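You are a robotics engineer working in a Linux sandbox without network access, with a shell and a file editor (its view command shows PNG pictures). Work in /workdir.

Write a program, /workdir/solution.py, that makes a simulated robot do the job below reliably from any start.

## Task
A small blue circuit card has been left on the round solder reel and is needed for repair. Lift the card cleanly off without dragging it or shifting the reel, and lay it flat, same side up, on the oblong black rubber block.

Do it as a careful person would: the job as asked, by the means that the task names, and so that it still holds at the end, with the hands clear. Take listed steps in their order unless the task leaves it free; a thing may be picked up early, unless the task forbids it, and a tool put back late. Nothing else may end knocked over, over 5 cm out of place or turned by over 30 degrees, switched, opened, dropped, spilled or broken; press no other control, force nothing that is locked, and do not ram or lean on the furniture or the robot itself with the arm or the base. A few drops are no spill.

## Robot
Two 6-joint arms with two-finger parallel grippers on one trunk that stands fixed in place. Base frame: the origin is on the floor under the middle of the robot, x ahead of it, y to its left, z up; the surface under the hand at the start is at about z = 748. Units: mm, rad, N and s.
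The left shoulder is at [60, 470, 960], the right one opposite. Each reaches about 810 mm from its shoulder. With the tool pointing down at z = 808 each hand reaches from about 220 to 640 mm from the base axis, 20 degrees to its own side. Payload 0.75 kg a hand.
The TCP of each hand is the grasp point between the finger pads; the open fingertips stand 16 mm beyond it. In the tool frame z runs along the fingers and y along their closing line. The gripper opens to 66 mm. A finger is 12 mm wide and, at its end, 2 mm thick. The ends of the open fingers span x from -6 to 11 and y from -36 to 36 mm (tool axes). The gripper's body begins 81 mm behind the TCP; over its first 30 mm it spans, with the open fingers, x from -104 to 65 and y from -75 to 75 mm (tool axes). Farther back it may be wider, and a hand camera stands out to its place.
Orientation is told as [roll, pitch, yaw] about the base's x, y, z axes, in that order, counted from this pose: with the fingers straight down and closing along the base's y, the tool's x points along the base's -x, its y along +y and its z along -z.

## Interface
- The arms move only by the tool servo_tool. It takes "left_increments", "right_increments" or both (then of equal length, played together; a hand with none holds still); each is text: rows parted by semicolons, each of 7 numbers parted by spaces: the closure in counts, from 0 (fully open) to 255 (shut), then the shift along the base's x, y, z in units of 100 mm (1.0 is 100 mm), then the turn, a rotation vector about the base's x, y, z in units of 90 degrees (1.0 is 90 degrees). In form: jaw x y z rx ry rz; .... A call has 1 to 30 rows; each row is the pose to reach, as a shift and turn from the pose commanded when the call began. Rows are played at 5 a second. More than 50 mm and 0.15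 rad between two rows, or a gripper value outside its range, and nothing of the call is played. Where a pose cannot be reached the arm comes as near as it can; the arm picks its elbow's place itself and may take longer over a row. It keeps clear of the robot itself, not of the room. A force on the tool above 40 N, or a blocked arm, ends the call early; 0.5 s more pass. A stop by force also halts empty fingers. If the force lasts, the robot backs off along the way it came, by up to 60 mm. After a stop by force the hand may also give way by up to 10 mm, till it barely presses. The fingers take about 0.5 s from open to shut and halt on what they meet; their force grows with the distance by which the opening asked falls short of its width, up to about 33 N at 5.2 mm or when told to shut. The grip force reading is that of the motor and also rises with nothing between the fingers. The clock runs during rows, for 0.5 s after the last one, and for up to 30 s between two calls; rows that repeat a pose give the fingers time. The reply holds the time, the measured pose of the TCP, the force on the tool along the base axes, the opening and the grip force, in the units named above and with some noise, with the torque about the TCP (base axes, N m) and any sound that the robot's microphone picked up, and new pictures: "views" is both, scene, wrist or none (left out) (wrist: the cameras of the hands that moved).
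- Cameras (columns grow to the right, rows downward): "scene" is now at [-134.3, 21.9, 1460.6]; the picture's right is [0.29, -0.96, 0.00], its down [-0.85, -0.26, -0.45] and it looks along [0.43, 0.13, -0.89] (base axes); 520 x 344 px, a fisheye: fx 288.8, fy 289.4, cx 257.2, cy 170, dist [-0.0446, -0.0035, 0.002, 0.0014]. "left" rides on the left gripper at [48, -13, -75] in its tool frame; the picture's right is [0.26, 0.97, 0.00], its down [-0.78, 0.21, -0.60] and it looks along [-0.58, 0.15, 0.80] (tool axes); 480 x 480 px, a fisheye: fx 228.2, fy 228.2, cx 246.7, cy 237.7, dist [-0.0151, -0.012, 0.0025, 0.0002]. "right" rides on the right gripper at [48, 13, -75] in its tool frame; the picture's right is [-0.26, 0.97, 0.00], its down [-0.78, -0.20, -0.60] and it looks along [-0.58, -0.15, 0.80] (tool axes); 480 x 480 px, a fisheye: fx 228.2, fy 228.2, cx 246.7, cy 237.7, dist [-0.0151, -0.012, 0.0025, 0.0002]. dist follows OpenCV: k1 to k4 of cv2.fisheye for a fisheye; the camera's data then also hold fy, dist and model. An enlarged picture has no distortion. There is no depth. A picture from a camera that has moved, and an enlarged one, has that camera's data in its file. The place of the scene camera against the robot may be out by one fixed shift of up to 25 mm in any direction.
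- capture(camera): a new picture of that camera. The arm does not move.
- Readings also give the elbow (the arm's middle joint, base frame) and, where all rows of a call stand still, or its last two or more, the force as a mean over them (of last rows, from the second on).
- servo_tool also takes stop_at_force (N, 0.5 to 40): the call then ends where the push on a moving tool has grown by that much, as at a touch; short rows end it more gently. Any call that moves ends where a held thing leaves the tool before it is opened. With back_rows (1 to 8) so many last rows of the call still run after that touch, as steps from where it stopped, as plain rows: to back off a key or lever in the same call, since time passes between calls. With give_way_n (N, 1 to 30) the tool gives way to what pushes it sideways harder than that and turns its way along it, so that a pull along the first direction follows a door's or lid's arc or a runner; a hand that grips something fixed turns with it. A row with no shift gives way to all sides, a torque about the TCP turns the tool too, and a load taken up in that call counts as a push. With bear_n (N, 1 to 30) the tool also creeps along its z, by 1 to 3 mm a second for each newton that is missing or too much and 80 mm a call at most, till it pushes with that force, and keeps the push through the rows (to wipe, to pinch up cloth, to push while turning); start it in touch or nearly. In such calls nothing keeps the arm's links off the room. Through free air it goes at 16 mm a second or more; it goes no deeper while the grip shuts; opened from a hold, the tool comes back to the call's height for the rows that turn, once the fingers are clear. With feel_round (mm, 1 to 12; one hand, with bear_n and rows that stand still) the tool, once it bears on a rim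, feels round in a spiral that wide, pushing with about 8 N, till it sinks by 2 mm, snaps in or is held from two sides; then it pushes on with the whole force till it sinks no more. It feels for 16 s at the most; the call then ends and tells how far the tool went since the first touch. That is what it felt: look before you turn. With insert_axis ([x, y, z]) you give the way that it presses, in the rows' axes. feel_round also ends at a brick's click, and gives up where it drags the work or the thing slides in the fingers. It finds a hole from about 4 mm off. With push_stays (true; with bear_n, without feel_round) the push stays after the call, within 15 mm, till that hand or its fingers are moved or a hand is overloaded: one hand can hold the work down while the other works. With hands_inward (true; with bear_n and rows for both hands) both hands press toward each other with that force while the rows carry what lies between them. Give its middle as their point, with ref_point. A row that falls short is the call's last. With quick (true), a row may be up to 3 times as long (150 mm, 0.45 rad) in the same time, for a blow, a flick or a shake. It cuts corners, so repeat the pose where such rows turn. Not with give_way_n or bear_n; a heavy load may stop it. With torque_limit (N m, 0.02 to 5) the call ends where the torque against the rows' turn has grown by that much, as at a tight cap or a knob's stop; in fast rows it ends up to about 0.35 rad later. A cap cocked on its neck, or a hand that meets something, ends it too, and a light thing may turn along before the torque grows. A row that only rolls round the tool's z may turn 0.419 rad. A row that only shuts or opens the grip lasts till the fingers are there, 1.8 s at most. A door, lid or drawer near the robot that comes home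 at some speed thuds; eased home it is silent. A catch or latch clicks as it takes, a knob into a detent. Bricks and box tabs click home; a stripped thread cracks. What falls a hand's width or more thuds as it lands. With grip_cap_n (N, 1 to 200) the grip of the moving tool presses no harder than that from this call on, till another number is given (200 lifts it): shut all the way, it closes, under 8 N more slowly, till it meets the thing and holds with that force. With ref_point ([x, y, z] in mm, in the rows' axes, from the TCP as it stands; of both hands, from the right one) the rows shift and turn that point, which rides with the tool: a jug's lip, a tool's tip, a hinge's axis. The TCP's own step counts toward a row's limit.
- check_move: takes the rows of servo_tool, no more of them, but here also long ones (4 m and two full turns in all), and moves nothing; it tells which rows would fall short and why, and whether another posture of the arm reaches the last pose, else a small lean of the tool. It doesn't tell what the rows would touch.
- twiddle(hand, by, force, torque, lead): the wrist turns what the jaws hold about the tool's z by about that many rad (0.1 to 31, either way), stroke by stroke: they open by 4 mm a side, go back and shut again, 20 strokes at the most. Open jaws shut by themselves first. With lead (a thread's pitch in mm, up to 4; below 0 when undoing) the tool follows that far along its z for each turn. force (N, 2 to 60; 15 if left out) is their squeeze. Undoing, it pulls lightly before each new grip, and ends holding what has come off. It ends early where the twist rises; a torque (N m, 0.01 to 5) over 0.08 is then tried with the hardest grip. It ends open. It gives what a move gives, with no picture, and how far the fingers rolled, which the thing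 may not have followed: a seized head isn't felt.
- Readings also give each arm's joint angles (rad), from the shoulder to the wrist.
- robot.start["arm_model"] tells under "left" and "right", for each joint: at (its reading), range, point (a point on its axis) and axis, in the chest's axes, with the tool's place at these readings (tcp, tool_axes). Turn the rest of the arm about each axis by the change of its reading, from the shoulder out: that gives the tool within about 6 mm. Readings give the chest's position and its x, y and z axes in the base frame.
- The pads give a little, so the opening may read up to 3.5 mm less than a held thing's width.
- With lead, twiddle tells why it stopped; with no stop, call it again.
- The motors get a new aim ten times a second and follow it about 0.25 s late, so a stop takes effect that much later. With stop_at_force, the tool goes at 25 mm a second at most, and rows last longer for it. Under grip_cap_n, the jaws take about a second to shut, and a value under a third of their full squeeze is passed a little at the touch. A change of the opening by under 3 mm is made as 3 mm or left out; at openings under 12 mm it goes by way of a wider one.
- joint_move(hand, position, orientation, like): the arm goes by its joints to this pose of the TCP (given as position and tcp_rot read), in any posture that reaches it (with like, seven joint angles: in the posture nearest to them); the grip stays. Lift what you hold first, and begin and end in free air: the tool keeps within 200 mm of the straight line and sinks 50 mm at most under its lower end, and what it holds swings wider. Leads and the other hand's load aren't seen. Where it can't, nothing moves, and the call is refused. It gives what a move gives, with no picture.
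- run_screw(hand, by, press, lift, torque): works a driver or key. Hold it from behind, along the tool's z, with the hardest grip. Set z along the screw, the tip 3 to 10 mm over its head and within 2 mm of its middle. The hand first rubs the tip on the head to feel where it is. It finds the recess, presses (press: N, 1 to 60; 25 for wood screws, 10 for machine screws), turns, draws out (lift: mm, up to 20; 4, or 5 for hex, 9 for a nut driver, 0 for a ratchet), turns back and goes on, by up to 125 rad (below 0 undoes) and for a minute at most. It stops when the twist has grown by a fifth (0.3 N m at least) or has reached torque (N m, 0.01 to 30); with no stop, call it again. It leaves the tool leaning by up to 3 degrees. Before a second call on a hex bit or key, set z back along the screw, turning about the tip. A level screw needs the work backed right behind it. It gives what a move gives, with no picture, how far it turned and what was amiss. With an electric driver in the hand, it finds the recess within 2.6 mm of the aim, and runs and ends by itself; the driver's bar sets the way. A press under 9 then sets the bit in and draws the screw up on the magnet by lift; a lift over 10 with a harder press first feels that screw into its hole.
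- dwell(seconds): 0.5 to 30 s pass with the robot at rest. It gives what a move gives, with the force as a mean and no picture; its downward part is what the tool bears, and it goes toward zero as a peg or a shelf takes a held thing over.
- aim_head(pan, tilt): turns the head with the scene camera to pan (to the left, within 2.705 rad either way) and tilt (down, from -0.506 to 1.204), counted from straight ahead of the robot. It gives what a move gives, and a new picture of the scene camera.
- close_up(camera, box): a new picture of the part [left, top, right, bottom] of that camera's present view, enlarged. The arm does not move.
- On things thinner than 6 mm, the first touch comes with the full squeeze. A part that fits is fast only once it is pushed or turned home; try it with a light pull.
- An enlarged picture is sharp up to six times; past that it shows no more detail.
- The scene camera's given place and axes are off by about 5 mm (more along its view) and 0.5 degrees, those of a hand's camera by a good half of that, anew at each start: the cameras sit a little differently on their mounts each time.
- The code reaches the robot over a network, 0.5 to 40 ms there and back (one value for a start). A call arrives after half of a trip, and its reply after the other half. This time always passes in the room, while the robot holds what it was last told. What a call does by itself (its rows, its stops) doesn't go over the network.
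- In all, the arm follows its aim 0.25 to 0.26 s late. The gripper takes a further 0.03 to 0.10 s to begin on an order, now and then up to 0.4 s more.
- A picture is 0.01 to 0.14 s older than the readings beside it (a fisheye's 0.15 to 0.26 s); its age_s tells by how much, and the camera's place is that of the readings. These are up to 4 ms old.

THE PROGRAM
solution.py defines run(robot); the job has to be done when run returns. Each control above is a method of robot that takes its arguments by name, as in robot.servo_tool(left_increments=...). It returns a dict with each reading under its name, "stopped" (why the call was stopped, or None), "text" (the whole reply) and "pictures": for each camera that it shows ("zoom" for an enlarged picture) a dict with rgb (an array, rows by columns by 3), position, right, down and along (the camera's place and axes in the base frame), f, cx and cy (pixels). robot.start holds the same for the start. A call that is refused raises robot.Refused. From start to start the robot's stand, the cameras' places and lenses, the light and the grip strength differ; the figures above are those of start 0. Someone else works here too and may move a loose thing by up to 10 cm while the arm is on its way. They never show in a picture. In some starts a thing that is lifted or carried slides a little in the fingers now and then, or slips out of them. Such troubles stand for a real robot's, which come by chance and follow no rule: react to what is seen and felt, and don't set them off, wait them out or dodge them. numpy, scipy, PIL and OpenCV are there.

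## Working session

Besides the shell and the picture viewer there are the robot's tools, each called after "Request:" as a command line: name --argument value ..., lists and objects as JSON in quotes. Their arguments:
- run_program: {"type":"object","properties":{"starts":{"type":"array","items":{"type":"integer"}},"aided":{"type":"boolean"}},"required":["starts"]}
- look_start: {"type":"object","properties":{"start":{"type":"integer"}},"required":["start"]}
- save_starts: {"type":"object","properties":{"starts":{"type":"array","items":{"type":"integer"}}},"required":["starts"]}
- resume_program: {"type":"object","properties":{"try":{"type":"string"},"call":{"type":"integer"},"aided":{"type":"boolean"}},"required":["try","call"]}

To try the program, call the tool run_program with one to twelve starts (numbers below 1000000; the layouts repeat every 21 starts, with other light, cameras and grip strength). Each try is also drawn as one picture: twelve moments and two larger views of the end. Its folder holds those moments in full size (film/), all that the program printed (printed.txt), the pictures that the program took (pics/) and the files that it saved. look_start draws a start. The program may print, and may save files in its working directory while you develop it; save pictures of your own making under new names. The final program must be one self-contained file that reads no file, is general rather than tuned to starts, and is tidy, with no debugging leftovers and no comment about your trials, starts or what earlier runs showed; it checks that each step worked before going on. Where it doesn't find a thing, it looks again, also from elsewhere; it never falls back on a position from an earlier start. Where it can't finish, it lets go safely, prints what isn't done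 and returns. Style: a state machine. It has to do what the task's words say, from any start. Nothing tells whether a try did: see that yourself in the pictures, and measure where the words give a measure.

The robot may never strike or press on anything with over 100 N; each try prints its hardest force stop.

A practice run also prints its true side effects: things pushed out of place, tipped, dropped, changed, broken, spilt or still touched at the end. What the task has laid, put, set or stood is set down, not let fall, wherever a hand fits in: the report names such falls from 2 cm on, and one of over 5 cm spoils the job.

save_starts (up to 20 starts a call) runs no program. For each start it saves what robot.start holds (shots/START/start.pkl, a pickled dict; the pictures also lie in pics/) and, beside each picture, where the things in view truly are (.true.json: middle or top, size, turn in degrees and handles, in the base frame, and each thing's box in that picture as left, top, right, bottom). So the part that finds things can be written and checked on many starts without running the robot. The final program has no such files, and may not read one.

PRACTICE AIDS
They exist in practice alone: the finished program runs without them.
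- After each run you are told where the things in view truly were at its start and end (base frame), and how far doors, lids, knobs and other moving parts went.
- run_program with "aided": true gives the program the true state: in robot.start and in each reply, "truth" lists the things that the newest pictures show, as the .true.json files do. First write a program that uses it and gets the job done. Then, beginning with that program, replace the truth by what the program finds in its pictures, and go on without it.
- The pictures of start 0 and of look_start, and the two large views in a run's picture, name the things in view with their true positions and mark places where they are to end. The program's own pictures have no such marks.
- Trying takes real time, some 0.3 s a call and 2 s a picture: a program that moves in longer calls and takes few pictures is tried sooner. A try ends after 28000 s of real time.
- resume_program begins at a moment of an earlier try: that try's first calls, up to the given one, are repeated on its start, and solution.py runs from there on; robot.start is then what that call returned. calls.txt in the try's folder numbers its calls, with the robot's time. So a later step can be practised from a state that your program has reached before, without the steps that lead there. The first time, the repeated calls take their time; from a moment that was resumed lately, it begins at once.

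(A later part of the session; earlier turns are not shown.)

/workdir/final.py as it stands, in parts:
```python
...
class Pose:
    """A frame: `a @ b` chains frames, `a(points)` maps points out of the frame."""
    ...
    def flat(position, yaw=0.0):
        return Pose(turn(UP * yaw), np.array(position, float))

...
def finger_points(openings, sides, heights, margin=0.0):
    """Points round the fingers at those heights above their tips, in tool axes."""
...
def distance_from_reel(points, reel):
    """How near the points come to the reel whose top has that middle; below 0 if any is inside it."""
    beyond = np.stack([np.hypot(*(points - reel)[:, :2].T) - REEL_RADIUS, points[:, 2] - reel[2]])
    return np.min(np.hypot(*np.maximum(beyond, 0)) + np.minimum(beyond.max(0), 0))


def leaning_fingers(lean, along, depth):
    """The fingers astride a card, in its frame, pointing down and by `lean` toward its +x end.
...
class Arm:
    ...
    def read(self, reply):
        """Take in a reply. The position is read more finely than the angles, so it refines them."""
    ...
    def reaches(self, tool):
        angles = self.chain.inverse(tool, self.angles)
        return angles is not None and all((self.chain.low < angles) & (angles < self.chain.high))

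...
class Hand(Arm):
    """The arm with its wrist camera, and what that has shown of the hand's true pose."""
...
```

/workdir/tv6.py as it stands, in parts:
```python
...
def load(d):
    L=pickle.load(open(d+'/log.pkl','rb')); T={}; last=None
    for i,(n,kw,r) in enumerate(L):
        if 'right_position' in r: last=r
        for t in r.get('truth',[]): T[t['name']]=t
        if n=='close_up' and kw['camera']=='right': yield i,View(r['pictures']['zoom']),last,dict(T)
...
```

```bash
cd /workdir && cat src/2_vision.py
```

```text
# -------------------------------------------------------------------------------------- vision

CLEAR_FIT, FAIR_FIT = 0.72, 0.58    # merits of a fit that is beyond doubt, and of one that will do
HEIGHTS = (-24, -12, 0, 12, 24)     # at which a thing is sought, from where it is expected


class View:
    """A picture with its camera, and the parts of it where nearer things are in the way."""

    def __init__(self, picture):
        self.rgb = picture["rgb"].astype(np.float32)
        self.pose = Pose.from_axes([picture[axis] for axis in ("right", "down", "along")], picture["position"])
        self.focal = np.array([picture["f"], picture.get("fy", picture["f"])])
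        self.centre = np.array([picture["cx"], picture["cy"]])
        self.fisheye = picture["dist"] if picture.get("model") == "fisheye" else None
        self.hidden = np.zeros(self.rgb.shape[:2], np.uint8)

    def project(self, points):
        local = self.pose.inv()(points)
        if self.fisheye is None:
            return self.centre + self.focal * local[..., :2] / np.maximum(local[..., 2:], 1e-3)
        radius = np.hypot(local[..., 0], local[..., 1])
        angle = np.arctan2(radius, local[..., 2])
        bent = angle * (1 + sum(k * angle ** (2 * i + 2) for i, k in enumerate(self.fisheye)))
        return self.centre + self.focal * local[..., :2] * (bent / np.maximum(radius, 1e-9))[..., None]

    def sample(self, pixels):
        """The colours at a 2-d array of pixels, and which of them are in plain view."""
        pixels = np.clip(pixels, -1e4, 1e4).astype(np.float32)
        rgb = cv2.remap(self.rgb, pixels, None, cv2.INTER_LINEAR, borderMode=cv2.BORDER_REPLICATE)
        return rgb, cv2.remap(self.hidden, pixels, None, cv2.INTER_NEAREST, borderValue=1) == 0

    def plan(self, frame, half_x, half_y, step):
        """A view from straight above of the frame's xy plane."""
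        x, y = np.meshgrid(*(np.linspace(-half, half, 2 * int(half / step) + 1) for half in (half_x, half_y)))
        return self.sample(self.project(frame(np.stack([x, y, 0 * x], -1))))

    def hide(self, points):
        pixels = np.clip(self.project(points), -3000, 3000).astype(np.int32)
        cv2.fillConvexPoly(self.hidden, cv2.convexHull(pixels), 1)

    def box_round(self, points):
        """A square within the picture that takes in the points."""
        pixels, size = self.project(points), np.array(self.hidden.shape[::-1])
        half = np.clip(np.ptp(pixels, axis=0).max() / 2, 40, 150)
        middle = np.clip((pixels.min(0) + pixels.max(0)) / 2, half, size - half)
        return [int(edge) for edge in (*(middle - half), *(middle + half))]


def blueness(rgb):
    return (rgb[..., 2] - rgb[..., :2].max(-1)) / (rgb.max(-1) + 15)


def greenness(rgb):
    return (rgb[..., 1] - rgb[..., ::2].max(-1)) / (rgb.max(-1) + 15)


def greyness(rgb):
    return (rgb.min(-1) - rgb.max(-1)) / (rgb.max(-1) + 15)


def darkness(rgb):
    return -0.5 * np.log(rgb.max(-1) + 15)


def fine_detail(rgb):
    light = np.log(rgb.mean(-1) + 20)
    return np.clip(abs(light - cv2.medianBlur(light, 5)) / 0.08, 0, 1)


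def find_edges(view, points, outward, along, reach, feature):
    """Search across an outline, `reach` mm either way, for where the feature drops.

    Gives the edges' pixels, their normals (mm per pixel), and which were found and were in view.
    """
    pixels = view.project(points)
    tangent = view.project(points + along) - pixels
    scale = np.median(np.linalg.norm(tangent, axis=1))
    tangent = unit(tangent)
    normal = np.stack([-tangent[:, 1], tangent[:, 0]], 1)
    normal *= np.sign(((view.project(points + outward) - pixels) * normal).sum(1))[:, None]

    def strips(offsets):
        grid = pixels[:, None] + offsets[..., None] * normal[:, None]
        samples = [view.sample(grid + tangent[:, None] * aside * scale) for aside in (-0.33, 0, 0.33)]
        return np.mean([rgb for rgb, _ in samples], 0), samples[1][1]

    step = 0.5
    blur = round(max(2.0, 0.55 * scale) / step)
    span = int(np.ceil(max(reach * scale, 1.5) / step))
    rgb, seen = strips(np.arange(-span - 2 * blur, span + 2 * blur + 1)[None] * step)
    value = feature(cv2.blur(rgb, (blur | 1, 1)))
    tried = np.arange(-span, span + 1)
    inner, outer = tried + span + blur, tried + span + 3 * blur
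    drop = (value[:, inner] - value[:, outer]) * (seen[:, inner] & seen[:, outer])
    best = np.argmax(drop * (1 - 0.3 * (tried / span) ** 2), 1)
    offset = tried[best] * step
    for _ in range(2):
        rgb, _ = strips(offset[:, None] + np.arange(-blur, blur + 1) * step)
        beyond = rgb[:, -2:].mean(1, keepdims=True)
        contrast = rgb[:, :2].mean(1, keepdims=True) - beyond
        inside = np.clip(((rgb - beyond) * contrast).sum(2) / ((contrast ** 2).sum(2) + 1), 0, 1)
        offset = offset + (inside.sum(1) - blur - 0.5) * step
    in_view = seen[:, inner[span]] & seen[:, outer[span]]
    found = in_view & (drop[np.arange(len(points)), best] > 0.06)
    return pixels + offset[:, None] * normal, normal / scale, found, in_view


@dataclass
class Fit:
    """A fitted pose with, for each side, the edge points in view and those that bear it out."""
    pose: Pose
    in_view: np.ndarray
    agreeing: np.ndarray

    @property
    def share(self):
        return self.agreeing.sum() / max(self.in_view.sum(), 1)

    @property
    def merit(self):
        """The share of points that agree, less something for slope: things mostly lie level."""
        return self.share - 0.4 * self.pose.slope

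    def holds(self, share, sides):
        """Whether so many sides are each borne out by that share of their points."""
        return np.sum((self.agreeing >= 5) & (self.agreeing >= share * self.in_view)) >= sides


def fit_outline(view, outline, guess, feature, leeway, reaches=(3, 3, 1.5, 0.8, 0.6)):
    """Fit an outline to the picture's edges. `leeway` says how far the guess may be off."""
    pose, stiffness = guess, 1 / np.square(leeway)
    probes = np.diag([0.01] * 3 + [1e-4] * 3)
    for reach in reaches:
        sides = outline(pose.inv()(view.pose.p))
        points, outward, along = (np.concatenate([np.broadcast_to(side[i], side[0].shape) for side in sides])
                                  for i in range(3))
        edges, normals, found, in_view = find_edges(view, pose(points), outward @ pose.R.T, along @ pose.R.T,
                                                    reach, feature)

        def miss(trial):
            return ((view.project(trial(points)) - edges) * normals).sum(1)

        for _ in range(6):
            error = miss(pose)
            slopes = np.stack([(miss(pose.moved(d[:3], d[3:])) - error) / d.sum() for d in probes], 1)
            weight = found / (1 + (error / max(0.12, reach / 5)) ** 2) / 0.3 ** 2
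            change = -np.linalg.solve(slopes.T @ (slopes * weight[:, None]) + np.diag(stiffness),
                                      slopes.T @ (weight * error) + stiffness * guess.way_to(pose))
            pose = pose.moved(change[:3], change[3:])
    side_of = np.repeat(np.arange(len(sides)), [len(side[0]) for side in sides])
    return Fit(pose, np.bincount(side_of, in_view), np.bincount(side_of, found & (abs(miss(pose)) < 0.35)))


def rim_step(rims, cap):
    """How much the first channel drops across each side, from -1 to 1, for the mean and worst side."""
    steps = [np.clip(inner[..., 0] / (inner[..., -1] + 0.05) - outer[..., 0] / (outer[..., -1] + 0.05), -cap, cap)
             * np.minimum(inner[..., -1], outer[..., -1]) / cap for inner, outer in rims]
    return np.mean(steps, 0), np.min(steps, 0)


class CardLook:
    """Blue and full of small parts. From afar, the reel's green label beside it tells it too."""
    slab = CARD

    def __init__(self, label_weight=0.0):
        self.label_weight = label_weight

    @staticmethod
    def channels(rgb):
        return [np.clip(blueness(rgb), -0.4, 0.15), np.clip((blueness(rgb) - 0.02) / 0.2, 0, 1),
                np.clip((greenness(rgb) - 0.15) / 0.15, 0, 1), fine_detail(rgb)]

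    def score(self, inside, rims):
        mean, worst = rim_step(rims, 0.4)
        around = np.max([outer for _, outer in rims], 0)
        blue = np.minimum(inside[..., 1] / 0.45, 1) - around[..., 1]
        label = np.minimum(around[..., 2] / 0.4, 1) - 3 * inside[..., 2]
        detail = np.minimum(inside[..., 3] / 0.4, 1)
        return 0.7 * mean + 0.3 * worst + 0.6 * blue + 0.4 * (detail - 1) + self.label_weight * label


class BlockLook:
    """Plain, not bright and with little colour, on a coloured ground."""
    slab = BLOCK

    @staticmethod
    def channels(rgb):
        unlike = (np.clip((rgb.max(-1) - 170) / 50, 0, 1) + np.clip((-greyness(rgb) - 0.22) / 0.15, 0, 1)
                  + 0.5 * fine_detail(rgb))
        return [np.clip(greyness(rgb), -0.45, -0.15), unlike]

    @staticmethod
    def score(inside, rims):
        mean, worst = rim_step(rims, 0.25)
        return 0.6 * mean + 0.4 * worst - inside[..., 1] / (inside[..., -1] + 0.05)


def box_mean(image, width, height, dx=0.0, dy=0.0):
    mean = cv2.blur(image, (int(width) | 1, int(height) | 1), borderType=cv2.BORDER_CONSTANT)
    return cv2.warpAffine(mean, np.float32([[1, 0, -dx], [0, 1, -dy]]), image.shape[1::-1])


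def search_slab(view, look, centre, half, heights=(0,), step=1.5, count=3):
    """The likeliest flat places of a slab within `half` of the centre, as (score, pose), best first."""
    eye, cells = view.pose.p, int(half / step)
    size, length, width = 2 * cells + 1, look.slab.length / step, look.slab.width / step
    band = max(1, round(3 / step))
    gap = band / 2 + 0.7
    found = []
    for height in heights:
        middle = centre + (centre - eye) * height / (centre[2] - eye[2])
        rgb, seen = (cv2.resize(layer.astype(np.float32), (size, size), interpolation=cv2.INTER_AREA)
                     for layer in view.plan(Pose.flat(middle), (cells + 0.5) * step, (cells + 0.5) * step, step / 2))
        layers = np.dstack([channel * seen for channel in look.channels(rgb)] + [seen]).astype(np.float32)
        for degrees in range(0, 180, 6):
            turned = cv2.warpAffine(layers, cv2.getRotationMatrix2D((cells, cells), degrees, 1), (size, size))
            rims = [[box_mean(turned, band, width - 3, dx=sign * (length / 2 + g)) for g in (-gap, gap)]
                    for sign in (1, -1)]
            rims += [[box_mean(turned, length - 3, band, dy=sign * (width / 2 + g)) for g in (-gap, gap)]
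                     for sign in (1, -1)]
            score = look.score(box_mean(turned, length - 2, width - 2), rims).astype(np.float32)
            for _ in range(2):
                _, best, _, (x, y) = cv2.minMaxLoc(score)
                offset = Pose.flat([(x - cells) * step, (y - cells) * step, 0])
                found.append((best, Pose.flat(middle, np.radians(degrees)) @ offset))
                cv2.circle(score, (x, y), int(length / 2), -9, -1)
    distinct = []
    for score, pose in sorted(found, key=lambda entry: -entry[0]):
        if all(np.linalg.norm(np.cross(unit(other.p - eye), pose.p - eye)) > look.slab.width / 2
               for _, other in distinct):
            distinct.append((score, pose))
    return distinct[:count]


def fit_card(view, guess):
    """The fit of the card near the guess. It is tried at the guess's slope first, lest a wrong edge tip it."""
    def fit(start, tipping, reaches):
        return fit_outline(view, CARD.outline, start, lambda rgb: np.maximum(blueness(rgb), -0.15),
                           [5, 5, 15, tipping, tipping, 0.1], reaches)

    steady = fit(fit(guess, 0.002, (3, 3, 1.5)).pose, 0.08, (1.2, 0.8, 0.6))
    if steady.merit > CLEAR_FIT:
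        return steady
    return max(steady, fit(guess, 0.08, (3, 3, 1.5, 0.8, 0.6)), key=lambda each: each.merit)


def is_card(view, fit):
    """Whether the fit is borne out and blue inside."""
    rgb, seen = view.plan(fit.pose, CARD.length / 2 - 1, CARD.width / 2 - 1, 0.5)
    return fit.holds(0.45, 3) and fit.merit > FAIR_FIT and np.sum(seen & (blueness(rgb) > 0.08)) > 0.1 * seen.sum()


def shows_parts(view, card):
    """Whether the side with the parts is up; the other is plain."""
    rgb, seen = view.plan(card, CARD.length / 2 - 1.5, CARD.width / 2 - 1.5, 0.5)
    fine, coarse = (cv2.GaussianBlur(np.log(rgb.mean(-1) + 20), (0, 0), sigma) for sigma in (1, 3.2))
    return np.sum(seen & (abs(fine - coarse) > 0.05)) > 0.22 * seen.sum()


def fit_block(view, guess):
    """The pose of the level block near the guess, or None."""
    fit = fit_outline(view, BLOCK.outline, Pose.flat(guess.p, guess.yaw), greyness, [5, 5, 15, 0.002, 0.002, 0.1])
    return fit.pose if fit.holds(0.6, 3) and fit.share > 0.6 else None


def track_block(view, last):
    """The pose of a block that is mostly hidden, within a few mm of where it last was, or None."""
    fits = [fit_outline(view, BLOCK.outline, Pose.flat(last([dx, dy, 0]), last.yaw), greyness,
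                        [5, 5, 2, 0.002, 0.002, 0.03], reaches=(2.5, 1.5, 0.8, 0.6))
            for dx, dy in ((0, 0), (0, 4), (0, -4), (4, 0), (-4, 0))]
    fit = max(fits, key=lambda each: 2 * each.agreeing.sum() - each.in_view.sum())
    if not fit.holds(0.5, 2) or fit.share < 0.6:
        return None
    if fit.agreeing[:2].min() >= 5:
        return fit.pose
    sight = fit.pose.p - view.pose.p    # with an end hidden, its size tells little of its height
    return fit.pose.moved(sight * (last.p[2] - fit.pose.p[2]) / sight[2])


def find_card(view, centre, half, last=None):
    """The card's pose, or None. It is tried at its last pose, then at the likeliest places round the centre."""
    def guesses():
        if last:
            yield last
        yield from (place for score, place in search_slab(view, CardLook(0.3), centre, half, HEIGHTS) if score > 0.4)

    fair = []
    for fit in (fit_card(view, guess) for guess in guesses()):
        if is_card(view, fit):
            if fit.merit > CLEAR_FIT:
                return fit.pose
            fair.append(fit)
    return max(fair, key=lambda fit: fit.merit).pose if fair else None


def spot_card(view, centre, half):
    """Where the card may be in a wide view, the likeliest place first."""
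    places = search_slab(view, CardLook(0.5), centre, half, step=2, count=8)
    return [place.p for _, place in sorted(places, key=lambda entry: -entry[0] - fit_card(view, entry[1]).merit)]


def spot_block(view, centre, half):
    """Where the block may be, the likeliest place first."""
    return [place for score, place in search_slab(view, BlockLook(), centre, half, HEIGHTS) if score > 0.3]


def find_block(view, centre, half):
    return next(filter(None, (fit_block(view, place) for place in spot_block(view, centre, half))), None)


def find_reel(view, card):
    """The middle of the reel's top in the card's frame, from the part of its label that shows, or None."""
    view.hide(card(CARD.corners(0.5)))
    top = card @ Pose.flat(-UP * CARD.thickness)
    (points, outward, _), = label_outline(None)
    steps = np.arange(-30, 31.0)
    middles = np.array([[x, y, 0] for x, y in product(steps, steps)])
    (inner, inner_seen), (outer, outer_seen) = (
        view.sample(view.project(top(middles[:, None] + points[::2] + d * outward[::2]))) for d in (-1, 1))
    drop = np.clip(greenness(inner), 0, 0.3) - np.clip(greenness(outer), 0, 0.3)
    guess = top @ Pose.flat(middles[np.argmax((drop * (inner_seen & outer_seen)).sum(1))])
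    fit = fit_outline(view, label_outline, guess, lambda rgb: np.maximum(greenness(rgb), 0),
                      [3, 3, 0.01, 1e-4, 1e-4, 1e-4], reaches=(1.2, 0.8))
    middle = card.inv()(fit.pose.p)
    return middle if fit.agreeing[0] >= 25 and np.linalg.norm(middle) < REEL_RADIUS else None


def find_fingers(view, guess):
    """The true pose of the wide open fingers, or None if they don't stand out from the ground."""
    points, outward = (np.concatenate([np.broadcast_to(side[i], side[0].shape) for side in finger_outline(None)])[::3]
                       for i in range(2))
    shifts = np.array(list(product(np.arange(-10, 10.1, 0.8), repeat=3)))
    inner, outer = (darkness(view.sample(view.project(guess(shifts[:, None] + points + d * outward)))[0])
                    for d in (-0.9, 0.9))
    best = guess @ Pose.flat(shifts[np.argmax(np.clip(inner - outer, -0.3, 0.3).mean(1))])
    fit = fit_outline(view, finger_outline, best, darkness, [5, 5, 5, 0.004, 0.004, 0.004], reaches=(1.2, 0.8, 0.6))
    return fit.pose if fit.holds(0.7, 5) else None
```

```bash
cd /workdir && ls runs/026* | head -40; cat src/debug.py; cat src/exp3.py; cat drops.py
```

```text
runs/026_start52:
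calls.txt
film
film.png
log.pkl
pics
printed.txt
solution.py
trace.txt

runs/026_start55:
calls.txt
film
film.png
log.pkl
pics
printed.txt
solution.py
trace.txt

runs/026_start64:
calls.txt
film
film.png
log.pkl
pics
printed.txt
solution.py
trace.txt

runs/026_start67:
calls.txt
film
film.png
log.pkl
pics
printed.txt
solution.py
trace.txt



# ---- practice only
import pickle, time, traceback
np.set_printoptions(suppress=True, linewidth=200, precision=1, floatmode='fixed')
LOG, LINES, TRUTH = [], [], {}
def say(*a): LINES.append(' '.join(str(x) for x in a))
class Spy:
    def __init__(s, robot): s._r = robot; s.start = robot.start; s.Refused = robot.Refused; LOG.append(('start', {}, robot.start))
    def __getattr__(s, name):
        def call(**kw):
            r = getattr(s._r, name)(**kw); LOG.append((name, kw, r))
            for t in r.get('truth', []): TRUTH[t['name']] = t
            if r.get('stopped'): say('   STOPPED', name, r['stopped'])
            return r
        return call
def _wrap(cls, name, after):
    f = getattr(cls, name)
    def g(self, *a, **k):
        before = getattr(self, 'tool', None), getattr(self, 'angles', None)
        r = f(self, *a, **k); after(self, r, before, *a); return r
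    setattr(cls, name, g)
def _truth():
    return ' '.join('%s %s y%s t%s' % (n[:4], TRUTH[n]['centre'], TRUTH[n]['yaw'], TRUTH[n]['tilt']) for n in ('blue spare phone board', 'solder reel', 'black hard rubber block') if n in TRUTH)
_wrap(Arm, 'follow', lambda s, r, b, path: say('   %d t=%.1f want' % (len(LOG) - 1, s.reply['t']), b[0].way_to(s.chain.forward(path[-1])[0])[:3], 'got', b[0].way_to(s.tool)[:3], 'dq', np.round((path[-1] - b[1]) * 1e3).astype(int), 'err', np.round((path[-1] - s.angles) * 1e3).astype(int), 'sag', np.round(s.sag * 1e3).astype(int), 'op', s.opening))
_wrap(Arm, 'set_jaws', lambda s, r, b, o: say('   %d t=%.1f jaws %.0f moved' % (len(LOG) - 1, s.reply['t'], o), b[0].way_to(s.tool)[:3], 'dq', np.round((s.angles - b[1]) * 1e3).astype(int), 'op', s.opening, _truth()))
_wrap(Arm, 'swing', lambda s, r, b, o: say('   %d t=%.1f swing' % (len(LOG) - 1, s.reply['t']), s.tool.p, 'sag', np.round(s.sag * 1e3).astype(int)))
_wrap(Hand, 'level_by', lambda s, r, b, v, t: say('      level %.2f tilt' % np.degrees(t.slope), np.degrees(turn_of(s.tilt.R))))
_wrap(Hand, 'calibrate', lambda s, r, b: say('      calibrated', s.calibrated, (s.camera @ s.mount).p))
_nudge = Arm.nudge
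def _n(s, w, g):
    say('      nudge', w[:3], np.degrees(w[3:]), 'shares', g @ w, _truth()); _nudge(s, w, g)
Arm.nudge = _n
_wrap(Job, 'see_block_below', lambda s, r, b: say('      both', r, 'card in block', s.block.inv()(s.card.p) - [0, 0, 1], 'true', Pose.flat(np.array(TRUTH['black hard rubber block']['centre']) + [0, 0, 5.5], np.radians(TRUTH['black hard rubber block']['yaw'] + 180)).inv()(TRUTH['blue spare phone board']['centre']) if TRUTH else '', 'block', s.block.p, 'B', s.hold([TIP_BACK, 0, TIP_Z]), 'slope %.1f' % np.degrees(s.card.slope)))
def _state(name):
    f = getattr(Job, name)
    def g(s):
        say(name.upper()); r = f(s); h = s.hand
        d = lambda P: '-' if P is None else '%s y%.1f s%.1f' % (P.p, np.degrees(P.yaw), np.degrees(P.slope))
        say('  ->', r.name, 'card', d(s.card), 'block', d(s.block), 'q', np.round(h.angles, 2).tolist(), 'op', h.opening, h.reply['right_grasp_force'], '|', _truth())
        if s.card is not None and name in ('approach', 'grip', 'lift', 'lower'):
            g_ = s.card.inv() @ h.fingers
            say('     cornerB in card', g_([TIP_BACK, 0, TIP_Z]), 'lean %.1f' % np.degrees(np.arctan2(g_.R[0, 2], -g_.R[2, 2])), 'yaxis', np.degrees(g_.R[::2, 1]), 'card in block', s.block.inv()(s.card.p) if s.block else '')
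        return r
    setattr(Job, name, g)
for _s in State:
    if _s is not State.DONE: _state(_s.name.lower())
def run(robot):
    try:
        Job(Spy(robot)).run()
    except Exception:
        say(traceback.format_exc()); print(traceback.format_exc()[-600:])
    finally:
        open('trace.txt', 'w').write('\n'.join(LINES) + '\n')
        pickle.dump(LOG, open('log.pkl', 'wb'))

def drive(job, state, until):
    job.visits = Counter({State.VERIFY: 3, State.SURVEY: job.visits[State.SURVEY]})
    while state not in until:
        job.visits[state] += 1
        if job.visits[state] > 4 or state is State.VERIFY: return State.GIVE_UP
        try: state = getattr(job, state.name.lower())()
        except (Halted, job.robot.Refused) as reason:
            say('HALT', reason); state = State.RECOVER
    return state
def snap(): return {n: np.array(t['centre']) for n, t in TRUTH.items() if 'centre' in t}
def run(robot):
    CN = 'blue spare phone board'
    rng = np.random.default_rng(int(abs(robot.start['right_position'][0] * 1000 + robot.start['left_position'][1] * 10)))
    res = []
    try:
        job = Job(Spy(robot)); hand = job.hand
        st = drive(job, State.SURVEY, (State.CARRY, State.GIVE_UP))
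        home = Pose.flat(job.reel + [-7, 8, 16], job.card.yaw - 0.2); goal = job.goal
        so = goal(80); so.p[2] = home.p[2]
        P = [home, so, goal(35).moved(UP * 20), goal().moved(UP * 13)]
        for k in range(5):
            u = rng.uniform(0.45, 2.4) if k < 4 else rng.uniform(0.05, 0.5); i = int(u); w = P[i].way_to(P[i + 1]) * (u - i); at = P[i].moved(w[:3], w[3:])
            hand.go(hand.within_reach(hand.tool_for(at.moved(UP * (home.p[2] - at.p[2])) @ job.hold), 60), 15)
            hand.go(hand.within_reach(hand.tool_for(at @ job.hold), 60), 15)
            job.see_held(at(CARD.corners(22)))
            if not job.holding(): res.append('lost on the way'); break
            hand.set_jaws(40); hand.look(job.card(CARD.corners(50))); t = dict(TRUTH[CN]); before = snap(); n0 = len(LOG); t0 = hand.reply['t']
            say('DROP', k, 'u %.2f' % u, t)
            st = drive(job, State.RECOVER, (State.FIND_BLOCK, State.GIVE_UP))
            hand.look(); after = snap()
            res.append('drop %d u%.1f call %d at %s y%s t%s -> %s %ds moved %s' % (k, u, n0 - 1, (t['centre'] - before['solder reel'] * [1, 1, 0]), t['yaw'], t['tilt'], st.name, hand.reply['t'] - t0,
                {n[-12:]: round(float(np.linalg.norm(after[n] - before[n]))) for n in before if n != CN and np.linalg.norm(after[n] - before[n]) > 2.5}))
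            if st is State.GIVE_UP: break
    except Exception:
        say(traceback.format_exc()); print(traceback.format_exc()[-600:])
    finally:
        open('res.txt', 'w').write('\n'.join(res) + '\n')
        open('trace.txt', 'w').write('\n'.join(LINES) + '\n')
        pickle.dump(LOG, open('log.pkl', 'wb'))
import glob,re,sys
for d in sorted(glob.glob('runs/%s_*'%sys.argv[1])):
    tr=open(d+'/trace.txt').read(); res=open(d+'/res.txt').read().split('\n'); print(d[5:],'TRACE' if 'Traceback' in tr else '',[r for r in res if 'lost' in r])
    for r,part in zip(res,tr.split('\nDROP')[1:]):
        st=' '.join(l[:2] for l in part.split('\n') if re.fullmatch('[A-Z_]+',l))
        g=['op%s B[%s]'%(m[2],' '.join(m[3].split()[::2])) for m in re.finditer(r'\nGRIP\n.*?-> (\w+) .*? op ([\d.]+) .*?cornerB in card \[(.*?)\] lean ([-\d.]+)',part,re.S)]
        print('  ',re.sub(r' +',' ',r.replace('.0','')),'|',st.replace('RE FI ME AP GR LI','ok'),g)
```

```bash
cd /workdir && cut -c1-260 runs/026_start52/trace.txt | sed -n 30,140p
```

```text
      nudge [-0.5  0.5 -1.4] [0.8 0.9 0.4] shares [-0.5 -1.2  0.7  0.5  0.2  0.3] 
   26 t=29.9 want [-0.9  0.2 -0.6] got [-1.1 -0.2 -0.7] dq [ 3  0  0 -9  0 12] err [ -1   1  -1   5  -1 -11] sag [  1 -27  -6  -1  -1   2] op 42.8
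      level 0.23 tilt [-1.2 -1.0 -0.6]
  -> GRIP card [433.1  29.6 792.1] y87.5 s0.0 block [325.5 124.6 755.7] y99.2 s0.0 q [0.84, 0.92, 1.08, 0.54, 0.74, 2.14] op 42.8 0.1 | 
     cornerB in card [21.3  0.1 -4.7] lean 31.9 yaxis [-0.9  1.0] card in block [-110.9  -91.1   36.4]
GRIP
   28 t=31.1 jaws 36 moved [ 0.2  0.0 -0.0] dq [ 0  0  0 -2 -2  0] op 36.7 
   29 t=32.4 jaws 0 moved [-0.1 -0.1 -0.1] dq [ 0  0 -1  0  1  0] op 31.3 
  -> LIFT card [433.2  29.5 791.9] y87.8 s0.9 block [325.5 124.6 755.7] y99.2 s0.0 q [0.84, 0.92, 1.08, 0.53, 0.74, 2.14] op 31.3 8.8 | 
     cornerB in card [21.3 -0.1 -4.2] lean 32.8 yaxis [-1.2  0.9] card in block [-111.0  -91.1   36.2]
LIFT
   31 t=34.8 want [ 1.6  1.8 10.0] got [0.6 1.8 5.7] dq [  0 -16   0   0   0   0] err [-1 -8  3  0 -2  2] sag [  1 -33  -5  -1  -2   3] op 31.3
   32 t=37.1 want [-0.6 -1.8  9.3] got [-0.8 -1.8 10.0] dq [ -1 -19   0 -16  23  23] err [ 0  2  0  2 -1  0] sag [  1 -31  -5   0  -2   3] op 31.3
  -> FIND_BLOCK card [433.4  29.3 807.5] y87.9 s0.9 block [325.5 124.6 755.7] y99.2 s0.0 q [0.84, 0.9, 1.08, 0.52, 0.77, 2.16] op 31.3 8.7 | 
     cornerB in card [21.3 -0.1 -4.3] lean 32.7 yaxis [-1.2  1.6] card in block [-111.2  -91.3   51.8]
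FIND_BLOCK
   STOPPED servo_tool stopped in row 7 (right hand): the held thing left the tool; the commanded pose is now the measured one
RECOVER
   35 t=41.4 jaws 42 moved [-0.3  0.5  0.4] dq [ 0  0  0  5  0 -9] op 42.2 
   36 t=44.1 want [-0.0 -0.0 40.0] got [ 0.5  1.2 48.6] dq [  0 -67 -21 -56  72  75] err [ 0 12  5  1 -8 -3] sag [  1 -23  -4   0  -4   2] op 42.2
   37 t=45.2 jaws 66 moved [1.3 0.5 0.3] dq [ 0  0  0 -4 -7  4] op 66.0 
  -> FIND_CARD card [358.2  42.8 808.8] y96.9 s0.4 block [325.5 124.6 755.7] y99.2 s0.0 q [0.94, 0.71, 1.27, 0.57, 0.76, 2.06] op 66.0 0.0 | 
FIND_CARD
   38 t=46.4 swing [346.6  37.4 983.3] sag [  1 -25  -6   0  -2   1]
  -> MEASURE card [390.3  35.8 779.6] y90.2 s6.8 block [325.5 124.6 755.7] y99.2 s0.0 q [0.96, 0.57, 1.06, 0.3, 1.16, 2.47] op 66.0 0.0 | 
MEASURE
   40 t=49.8 want [ 40.3  12.9 -92.4] got [ 40.5  12.1 -96.1] dq [ -48  203  -50   44 -131 -113] err [ 1 -4 -4  1  4  4] sag [  1 -28  -7   1  -1   3] op 66.0
   42 t=53.0 want [ -0.3   9.7 -62.0] got [  0.2  10.4 -60.9] dq [   9  110    7   31 -110  -52] err [ 0  1  1  1  3 -5] sag [  1 -27  -7   1   0   1] op 66.0
  -> APPROACH card [391.4  46.0 770.0] y90.6 s5.1 block [332.4 127.1 760.3] y99.1 s0.0 q [0.93, 0.88, 1.02, 0.37, 0.91, 2.31] op 66.0 0.1 | 
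APPROACH
   46 t=57.6 jaws 42 moved [-0.3 -0.3 -0.2] dq [ 0 -1  2  0  0  0] op 42.2 
   47 t=60.1 want [  2.0   1.2 -22.0] got [  0.6   0.7 -24.3] dq [ -52   28   82  282  -97 -229] err [-1 -3  0  4 -3 -4] sag [  0 -29  -7   2  -1   0] op 42.2
   49 t=62.5 want [  2.3   1.7 -10.9] got [ 2.4  2.9 -9.7] dq [ -4  25  -4  33 -23 -40] err [ 0 -1  4 -3 -1  9] sag [  0 -30  -5   1  -2   2] op 42.2
      nudge [  0.3  -1.5 -10.8] [ 0.5  0.4 -0.5] shares [-0.6 -0.5 -8.9  0.2 -0.1 -0.1] 
   52 t=65.2 want [ -0.0  -2.3 -10.9] got [ 1.3  0.4 -6.0] dq [  0   0  47  40 -61 -30] err [-1  4  8  0  1  5] sag [  0 -27  -3   1  -1   4] op 41.8
      nudge [-0.7 -1.7 -5.4] [-1.3  1.6  0.8] shares [-0.7  0.3 -4.7  0.7  0.3  0.2] 
   54 t=67.4 want [-1.7 -2.3 -4.8] got [-0.6 -0.4 -1.5] dq [ 11   0   0 -66  -5  84] err [-2  4  0 -1  8  9] sag [ -1 -24  -3   1   1   7] op 42.2
      nudge [-0.4 -1.6 -4.2] [0.4 2.5 2.0] shares [-0.5  0.4 -3.5  1.1 -0.0  0.6] 
   56 t=69.5 want [-0.4 -3.0 -4.0] got [0.0 0.5 2.1] dq [ -18    0   39  116  -17 -110] err [-3  6  7 -3 -1  3] sag [ -2 -20  -1   0   1   8] op 41.8
  -> GRIP card [392.6  46.8 770.1] y90.5 s5.9 block [332.4 127.1 760.3] y99.1 s0.0 q [0.87, 0.93, 1.17, 0.78, 0.7, 1.96] op 41.8 0.0 | 
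     cornerB in card [22.8 -0.2  4.4] lean 36.2 yaxis [-1.4  1.5] card in block [-88.9 -46.7   9.8]
GRIP
   57 t=70.7 jaws 36 moved [-0.1 -1.0 -0.9] dq [ 0 -1  3 -2 -1  0] op 36.0 
   58 t=73.4 jaws 0 moved [-0.9 -1.6 -1.8] dq [-2  0  6  6  2  0] op 0.3 
  -> RECOVER card [392.6  46.8 770.1] y90.5 s5.9 block [332.4 127.1 760.3] y99.1 s0.0 q [0.87, 0.93, 1.18, 0.78, 0.71, 1.96] op 0.3 0.1 | 
     cornerB in card [20.1  0.6  1.6] lean 35.9 yaxis [-1.6  1.0] card in block [-88.9 -46.7   9.8]
RECOVER
   59 t=74.9 jaws 42 moved [-1.7  1.3  0.2] dq [ 4  0 -1 -4 -1  2] op 42.2 
   60 t=77.8 want [-0.0 -0.0 40.0] got [-1.3 -2.6 32.0] dq [  0 -75   0 -57  55  77] err [ 0 -9 -6  4  3 -7] sag [ -2 -27  -3   1   2   5] op 42.5
   61 t=79.3 jaws 66 moved [ 0.0  0.1 -0.0] dq [0 0 0 0 0 0] op 66.0 
  -> FIND_CARD card [391.7  46.7 773.1] y88.6 s6.2 block [332.4 127.1 760.3] y99.1 s0.0 q [0.87, 0.86, 1.18, 0.72, 0.76, 2.05] op 66.0 0.1 | 
FIND_CARD
   62 t=80.6 swing [368.9  40.0 984.2] sag [ -1 -24  -6   0   3   5]
  -> MEASURE card [390.9  35.8 779.9] y90.8 s5.4 block [332.4 127.1 760.3] y99.1 s0.0 q [0.93, 0.64, 0.94, 0.3, 1.22, 2.46] op 66.0 0.0 | 
MEASURE
   64 t=83.9 want [ 18.7  10.4 -92.9] got [ 18.0   9.1 -95.4] dq [ -18  139   61   42 -182 -111] err [ 0 -2 -2  2 -4 -9] sag [ -1 -25  -7   1   2   2] op 66.0
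   66 t=87.2 want [ -0.1  10.1 -62.9] got [  0.6   9.2 -65.3] dq [  11  105   19   27 -127  -50] err [ 2 -7  6  1 -6 -3] sag [  0 -30  -5   1   0   1] op 66.0
  -> APPROACH card [392.2  46.1 769.2] y90.5 s5.0 block [336.7 122.7 767.9] y99.1 s0.0 q [0.92, 0.89, 1.02, 0.37, 0.92, 2.31] op 66.0 0.1 | 
APPROACH
   70 t=91.3 jaws 42 moved [-0.1 -1.1 -1.5] dq [ 0 -1  7 -3 -5  2] op 42.2 
   71 t=93.4 want [  2.2   3.8 -17.6] got [  1.1   3.8 -17.1] dq [ -50   24   78  287  -99 -230] err [-2  2 -3  1  0 -1] sag [ -1 -28  -6   2   0   1] op 42.2
   73 t=95.8 want [  1.4   0.5 -13.9] got [  1.8   0.1 -14.3] dq [ -4  26   5  38 -29 -43] err [ 0  0 -2  0  2  0] sag [ -1 -28  -6   2   1   1] op 42.2
      nudge [-0.1  0.4 -9.5] [ 0.8 -0.3  0.0] shares [ 0.1 -0.3 -7.8 -0.1 -0.2  0.0] 
   76 t=98.4 want [-0.1 -0.8 -9.7] got [ 0.6  1.4 -6.0] dq [  0   0  47  57 -65 -62] err [-1  4  3 -5  3  6] sag [ -1 -26  -6   0   2   3] op 42.2
      nudge [-0.4 -0.9 -4.0] [-1.9  1.1  0.8] shares [-0.5  0.2 -3.5  0.5  0.4  0.2] 
   78 t=100.6 want [-1.2 -1.6 -3.7] got [-1.5 -0.4 -1.8] dq [  9   0   0 -51  -6  62] err [-1  2  1 -2  0 10] sag [ -2 -24  -5   0   2   6] op 42.2
      nudge [ 1.1 -0.8 -1.9] [0.2 1.8 1.3] shares [-0.3 -0.3 -1.5  0.8 -0.0  0.4] 
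   80 t=102.7 want [ 0.1 -2.0 -1.4] got [-1.1 -1.0 -0.5] dq [  0   0   0 -17   4  28] err [-2  1  2  2 -2 -2] sag [ -3 -23  -5   0   1   6] op 42.2
  -> GRIP card [393.0  46.9 770.6] y90.3 s5.6 block [336.7 122.7 767.9] y99.1 s0.0 q [0.88, 0.93, 1.15, 0.69, 0.72, 2.05] op 42.2 0.1 | 
     cornerB in card [19.5  1.9 -0.9] lean 32.2 yaxis [-1.8  1.4] card in block [-83.7 -43.6   2.7]
GRIP
   81 t=103.6 jaws 36 moved [ 0.5 -0.9 -1.0] dq [-1  1  0 -4  1  8] op 36.0 
   82 t=104.9 jaws 0 moved [0.7 0.2 0.4] dq [-1  0  1  4 -3 -6] op 31.6 
  -> LIFT card [393.2  46.5 770.5] y92.0 s5.5 block [336.7 122.7 767.9] y99.1 s0.0 q [0.88, 0.93, 1.15, 0.69, 0.72, 2.05] op 31.6 8.8 | 
     cornerB in card [19.0  0.1 -1.2] lean 32.8 yaxis [-3.7  1.6] card in block [-84.1 -43.7   2.6]
LIFT
   84 t=107.3 want [ 1.8  2.2 10.0] got [1.4 0.5 4.3] dq [  0 -16   0   0   0   0] err [ 1 -9  0  0  0 -5] sag [ -2 -30  -5   0   1   4] op 31.6
   85 t=110.4 want [-1.4 -0.5 25.7] got [-0.9 -0.9 25.5] dq [  1 -49   0 -38  44  46] err [ 1  0 -2 -3  2  1] sag [ -2 -29  -6  -1   2   5] op 31.6
  -> FIND_BLOCK card [393.6  46.1 800.1] y92.1 s6.4 block [336.7 122.7 767.9] y99.1 s0.0 q [0.88, 0.87, 1.16, 0.65, 0.76, 2.1] op 31.6 9.2 | 
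     cornerB in card [19.0  0.1 -0.8] lean 33.6 yaxis [-3.8  2.5] card in block [-84.6 -44.1  32.2]
FIND_BLOCK
   87 t=113.0 want [-47.2  -2.9  -0.6] got [-46.0  -3.9  -0.1] dq [  77 -107  209   18 -137 -155] err [ 2  2 -1  2 -1 -5] sag [ -1 -28  -6   0   2   3] op 31.3
  -> CARRY card [348.7  41.7 799.8] y94.0 s1.4 block [341.4 121.5 771.8] y99.1 s0.1 q [0.96, 0.77, 1.37, 0.67, 0.62, 1.95] op 31.3 8.5 | 
CARRY
   91 t=116.7 want [-3.3 44.6 -7.0] got [-4.4 43.2 -7.1] dq [  40  141 -250  -54   93   30] err [-1  4 -5  4 -3 -3] sag [ -1 -26  -8   1   1   2] op 31.3
      both True card in block [-35.6   0.8  19.4] true  block [341.3 120.9 771.8] B [20.2  0.1 -0.5] slope 3.8
   93 t=119.6 want [-2.9 38.8 -7.3] got [-1.5 37.8 -7.4] dq [  49  189 -380 -175  190  245] err [ 2  1 -1  5 -1 -7] sag [  0 -25  -8   3   0   0] op 31.3
  -> LOWER card [346.2  85.6 792.2] y99.6 s3.8 block [341.3 120.9 771.8] y99.2 s0.0 q [1.04, 1.09, 0.74, 0.43, 0.91, 2.24] op 31.3 8.9 | 
LOWER
      both True card in block [ 2.6 -4.0 10.7] true  block [340.7 118.7 774.1] B [20.3  0.1 -0.9] slope 1.0
      nudge [-2.5 -0.9 -0.1] [-0.0 -1.0  0.6] shares [-0.2  1.9 -0.0 -0.4  0.1  0.2] 
   95 t=121.7 want [-2.1 -0.8 -0.3] got [-2.3 -1.2 -0.2] dq [  0   0   0   6  10 -27] err [ 0  1  0  0 -2  3] sag [  0 -25  -8   2   0   1] op 31.3
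      both True card in block [ 2.0 -1.8  9.9] true  block [341.1 119.1 774.2] B [20.3  0.3  0.4] slope 2.2
   97 t=124.2 want [-0.4 -0.6 -3.0] got [-0.9 -1.5 -6.8] dq [0 5 0 0 0 0] err [ 0 -5 -3  0  2  0] sag [  0 -28  -9   2   0   1] op 31.3
      both True card in block [ 0.4 -0.7  2.8] true  block [340.8 119.1 774.0] B [20.3  0.1 -0.6] slope 1.9
  -> RELEASE card [341.5 119.6 777.8] y100.4 s1.9 block [340.8 119.1 774.0] y99.4 s0.0 q [1.04, 1.1, 0.75, 0.44, 0.92, 2.21] op 31.3 8.7 | 
     cornerB in card [20.3  0.1 -0.6] lean 28.1 yaxis [1.0 2.7] card in block [ 0.4 -0.7  3.8]
RELEASE
   99 t=126.1 jaws 42 moved [ 0.4 -0.4 -0.3] dq [ 0  0  0 -5  0  0] op 42.2 
   100 t=128.4 want [ 1.3  2.2 10.0] got [0.3 0.8 6.1] dq [  0 -15   0   0   0   0] err [ 0 -7  3  0 -7 -2] sag [  0 -33  -8   2  -2   1] op 42.2
   101 t=130.8 want [-0.0 -0.0 20.0] got [ 1.1  0.3 22.5] dq [  0 -31  -7 -11  35  19] err [ 0  4  0  4  2 -5] sag [  0 -30  -8   4  -1  -1] op 42.2
   102 t=132.7 jaws 66 moved [ 0.7 -0.4 -0.3] dq [ 0  0  0 -7  0  0] op 66.0 
  -> VERIFY card [341.5 119.6 777.8] y100.4 s1.9 block [340.8 119.1 774.0] y99.4 s0.0 q [1.04, 1.06, 0.74, 0.41, 0.96, 2.23] op 66.0 0.2 | 
VERIFY
  -> RETREAT card [341.4 118.8 776.8] y100.5 s0.3 block [340.6 118.6 774.2] y99.4 s0.0 q [1.04, 1.06, 0.74, 0.41, 0.96, 2.23] op 66.0 0.2 | 
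RETREAT
   104 t=136.0 want [ -7.5 -16.4 100.0] got [ -7.7 -17.4  96.1] dq [  -3 -198   47  -33  141   64] err [ 1 -5 -1  0 -3 -1] sag [  0 -33  -8   4  -2  -1] op 66.0
  -> DONE card [341.4 118.8 776.8] y100.5 s0.3 block [340.6 118.6 774.2] y99.4 s0.0 q [1.04, 0.86, 0.79, 0.37, 1.1, 2.3] op 66.0 0.0 | 
```

```bash
cd /workdir && grep -l "held thing left" runs/*/trace.txt | tr '\n' ' '; echo; ls -d runs/* | sed 's/.*_start//' | sort -n | uniq | tr '\n' ' '; echo; cat summ.py; ls
```

```text
runs/011_start2/trace.txt runs/017_start9/trace.txt runs/019_start4/trace.txt runs/020_start6/trace.txt runs/021_start41/trace.txt runs/021_start47/trace.txt runs/021_start49/trace.txt runs/022_start47/trace.txt runs/022_start49/trace.txt runs/023_start8/trace.txt runs/026_start52/trace.txt 
0 1 2 3 4 5 6 7 8 9 10 11 12 13 14 15 16 17 18 19 20 21 22 23 24 40 41 42 43 44 45 46 47 48 49 50 51 52 53 54 55 56 58 60 61 62 63 64 65 66 67 68 69 70 71 
import pickle,glob,sys,re,numpy as np
CN,BN,RN='blue spare phone board','black hard rubber block','solder reel'
for d in sorted(glob.glob('runs/%s_*'%sys.argv[1]),key=lambda d:int(d.split('start')[1])):
    L=pickle.load(open(d+'/log.pkl','rb')); T={}; first={}
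    for n,k,r in L:
        for t in r.get('truth',[]): T[t['name']]=t; first.setdefault(t['name'],t)
    tr=open(d+'/trace.txt').read(); st=[l for l in tr.split('\n') if re.fullmatch('[A-Z_]+',l)]
    mv={n:round(float(np.linalg.norm(np.subtract(T[n]['centre'],first[n]['centre']))),1) for n in T if n!=CN and 'centre' in T[n]}
    s=' '.join(x[:2]+x[-1].lower() if x.startswith(('FI','RE')) else x[:2] for x in st)
    print(d[5:],s,'| off',(np.subtract(T[CN]['centre'],T[BN]['centre']).tolist(),T[CN]['tilt']) if T else '', {k[-10:]:v for k,v in mv.items() if v>1.5},'stops',tr.count('STOPPED'),'TRACE' if 'Traceback' in tr else '')
__pycache__
build.sh
bz.py
drops.py
e1.py
e2.py
e3.py
e4.py
ev.py
ev2.out
ev2.py
final.py
final_021.py
fing.py
fing2.py
fits020.pkl
fits021.pkl
fr.py
fr2.py
fv.py
groups.pkl
lib0.py
low.py
mont.py
ob.py
pics
r64.py
rep20.py
replay.py
res2.pkl
res2_old.pkl
runs
sd.py
shot.py
shots
solution.py
src
src_v1
src_v2
src_v3
src_v4
start0
summ.py
sv.py
t1.py
t2.py
t3.py
t4.py
t5.py
tab.py
tv.py
tv2.py
tv3.py
tv4.py
tv5.py
tv6.py
tv7.py
tv8.py
tv9.py
v
vis.py
```

View /workdir/runs/026_start52/film.png

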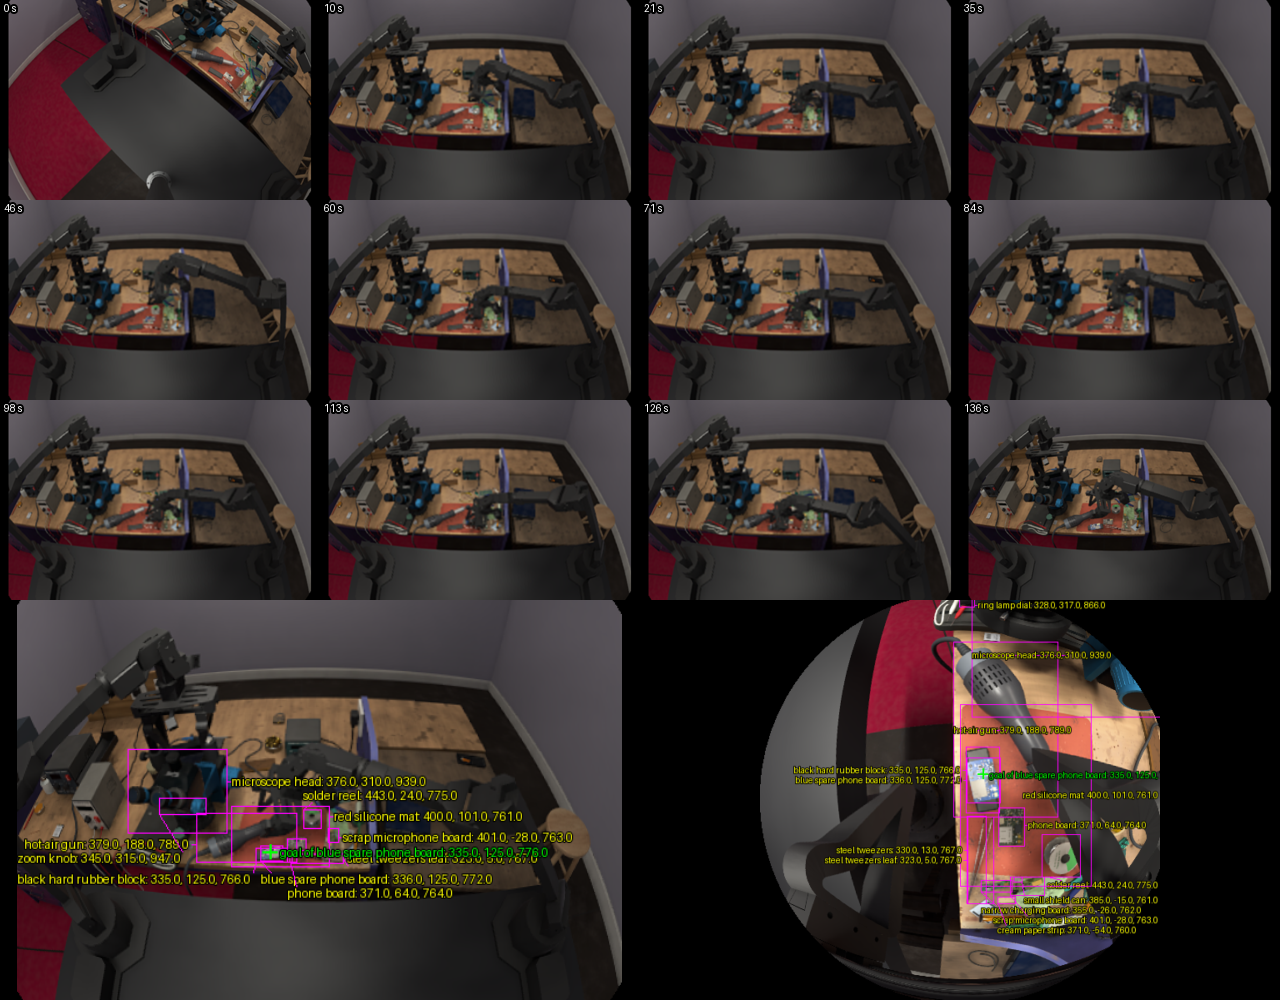

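```bash
cd /workdir && sed -n 1,30p runs/026_start52/trace.txt | cut -c1-200 | grep -e '->' ; cat replay.py; cat > c52.py <<'E'
import pickle, numpy as np
exec(open('final.py').read())
np.set_printoptions(suppress=True, linewidth=200, precision=1)
L=pickle.load(open('runs/026_start52/log.pkl','rb'))
class Rb:
    start=L[0][2]; Refused=Exception
hand=Hand(Rb())
reel=np.array([440,22,791.0])
card=Pose.flat([392,46,770],np.radians(90.5))
for lean in (10,18,24,30,33):
  for op in (42,38,36):
    pts=finger_points((32,op),(1,-1),np.arange(0,45,.5))
    r=[(distance_from_reel((card@leaning_fingers(np.radians(lean),a,1.2))(pts),reel),a) for a in np.arange(-18,24.1,1)]
    print(lean,op,'best<=20 %.1f at %d'%max(x for x in r if x[1]<=20),'best %.1f at %d'%max(r), 'reach', hand.reaches(card@leaning_fingers(np.radians(lean),20,1.2)))
E
python3 c52.py
```

```text
  -> FIND_CARD card - block [332.4 113.8 765.0] y102.0 s0.0 q [1.09, 0.44, 0.79, 0.0, 1.95, 1.09] op 66.0 0.0 | 
  -> MEASURE card [428.3  32.6 788.7] y86.4 s2.0 block [332.4 113.8 765.0] y102.0 s0.0 q [0.85, 0.69, 0.85, 0.29, 1.29, 2.38] op 66.0 0.0 | 
  -> APPROACH card [431.7  28.8 792.1] y87.8 s0.0 block [325.5 124.6 755.7] y99.2 s0.0 q [0.86, 0.89, 0.91, 0.32, 1.01, 2.34] op 66.0 0.1 | 
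"""Replay a logged run through the current source (as long as the calls agree) and collect fit_card inputs."""
import pickle,sys,copy,numpy as np,cv2
def replay(d, src='final.py', hook=None, upto=None):
    G={}
    exec(open(src).read(),G)
    L=pickle.load(open('runs/'+d+'/log.pkl','rb'))
    class End(Exception): pass
    class R:
        class Refused(Exception): pass
        start=L[0][2]; i=0
        def __getattr__(s,name):
            def call(**kw):
                s.i+=1
                if s.i>=len(L) or L[s.i][0]!=name or (upto and s.i>upto): raise End
                return L[s.i][2]
            return call
    r=R(); r.i=0
    if hook: hook(G,r)
    try: G['Job'](r).run()
    except End: pass
    return G,r,L
def collect(d,src='final.py'):
    out=[]
    def hook(G,r):
        f=G['fit_card']
        def g(view,guess):
            import inspect
            res=f(view,guess)
            st=[x.function for x in inspect.stack()[1:8]]
            out.append(dict(run=d,i=r.i,rgb=view.rgb.astype(np.uint8),R=view.pose.R,p=view.pose.p,focal=view.focal,centre=view.centre,fisheye=view.fisheye,hidden=view.hidden.copy(),gR=guess.R,gp=guess.p,res=None if res is None else (res.R,res.p),stack=st))
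            return res
        G['fit_card']=g
    G,r,L=replay(d,src,hook)
    return out,r.i,len(L)
if __name__=='__main__':
    import glob,multiprocessing as mp
    ds=[d[5:] for p in sys.argv[2:] for d in sorted(glob.glob('runs/%s*'%p))]
    with mp.Pool(8) as P: res=P.map(collect,ds)
    for d,(o,i,n) in zip(ds,res): print(d,len(o),i,n)
    pickle.dump([x for o,_,_ in res for x in o],open(sys.argv[1],'wb'))
10 42 best<=20 9.2 at 20 best 12.3 at 24 reach False
10 38 best<=20 9.8 at 20 best 12.8 at 24 reach False
10 36 best<=20 10.1 at 20 best 13.1 at 24 reach False
18 42 best<=20 4.8 at 20 best 7.5 at 24 reach True
18 38 best<=20 5.4 at 20 best 8.0 at 24 reach True
18 36 best<=20 5.7 at 20 best 8.3 at 24 reach True
24 42 best<=20 1.4 at 20 best 3.9 at 24 reach True
24 38 best<=20 2.1 at 20 best 4.4 at 24 reach True
24 36 best<=20 2.4 at 20 best 4.7 at 24 reach True
30 42 best<=20 -1.2 at 20 best 0.2 at 24 reach True
30 38 best<=20 -0.9 at 20 best 0.7 at 24 reach True
30 36 best<=20 -0.6 at 20 best 1.0 at 24 reach True
33 42 best<=20 -2.5 at 20 best -1.0 at 24 reach True
33 38 best<=20 -2.0 at 20 best -0.7 at 24 reach True
33 36 best<=20 -1.8 at 20 best -0.5 at 24 reach True
```

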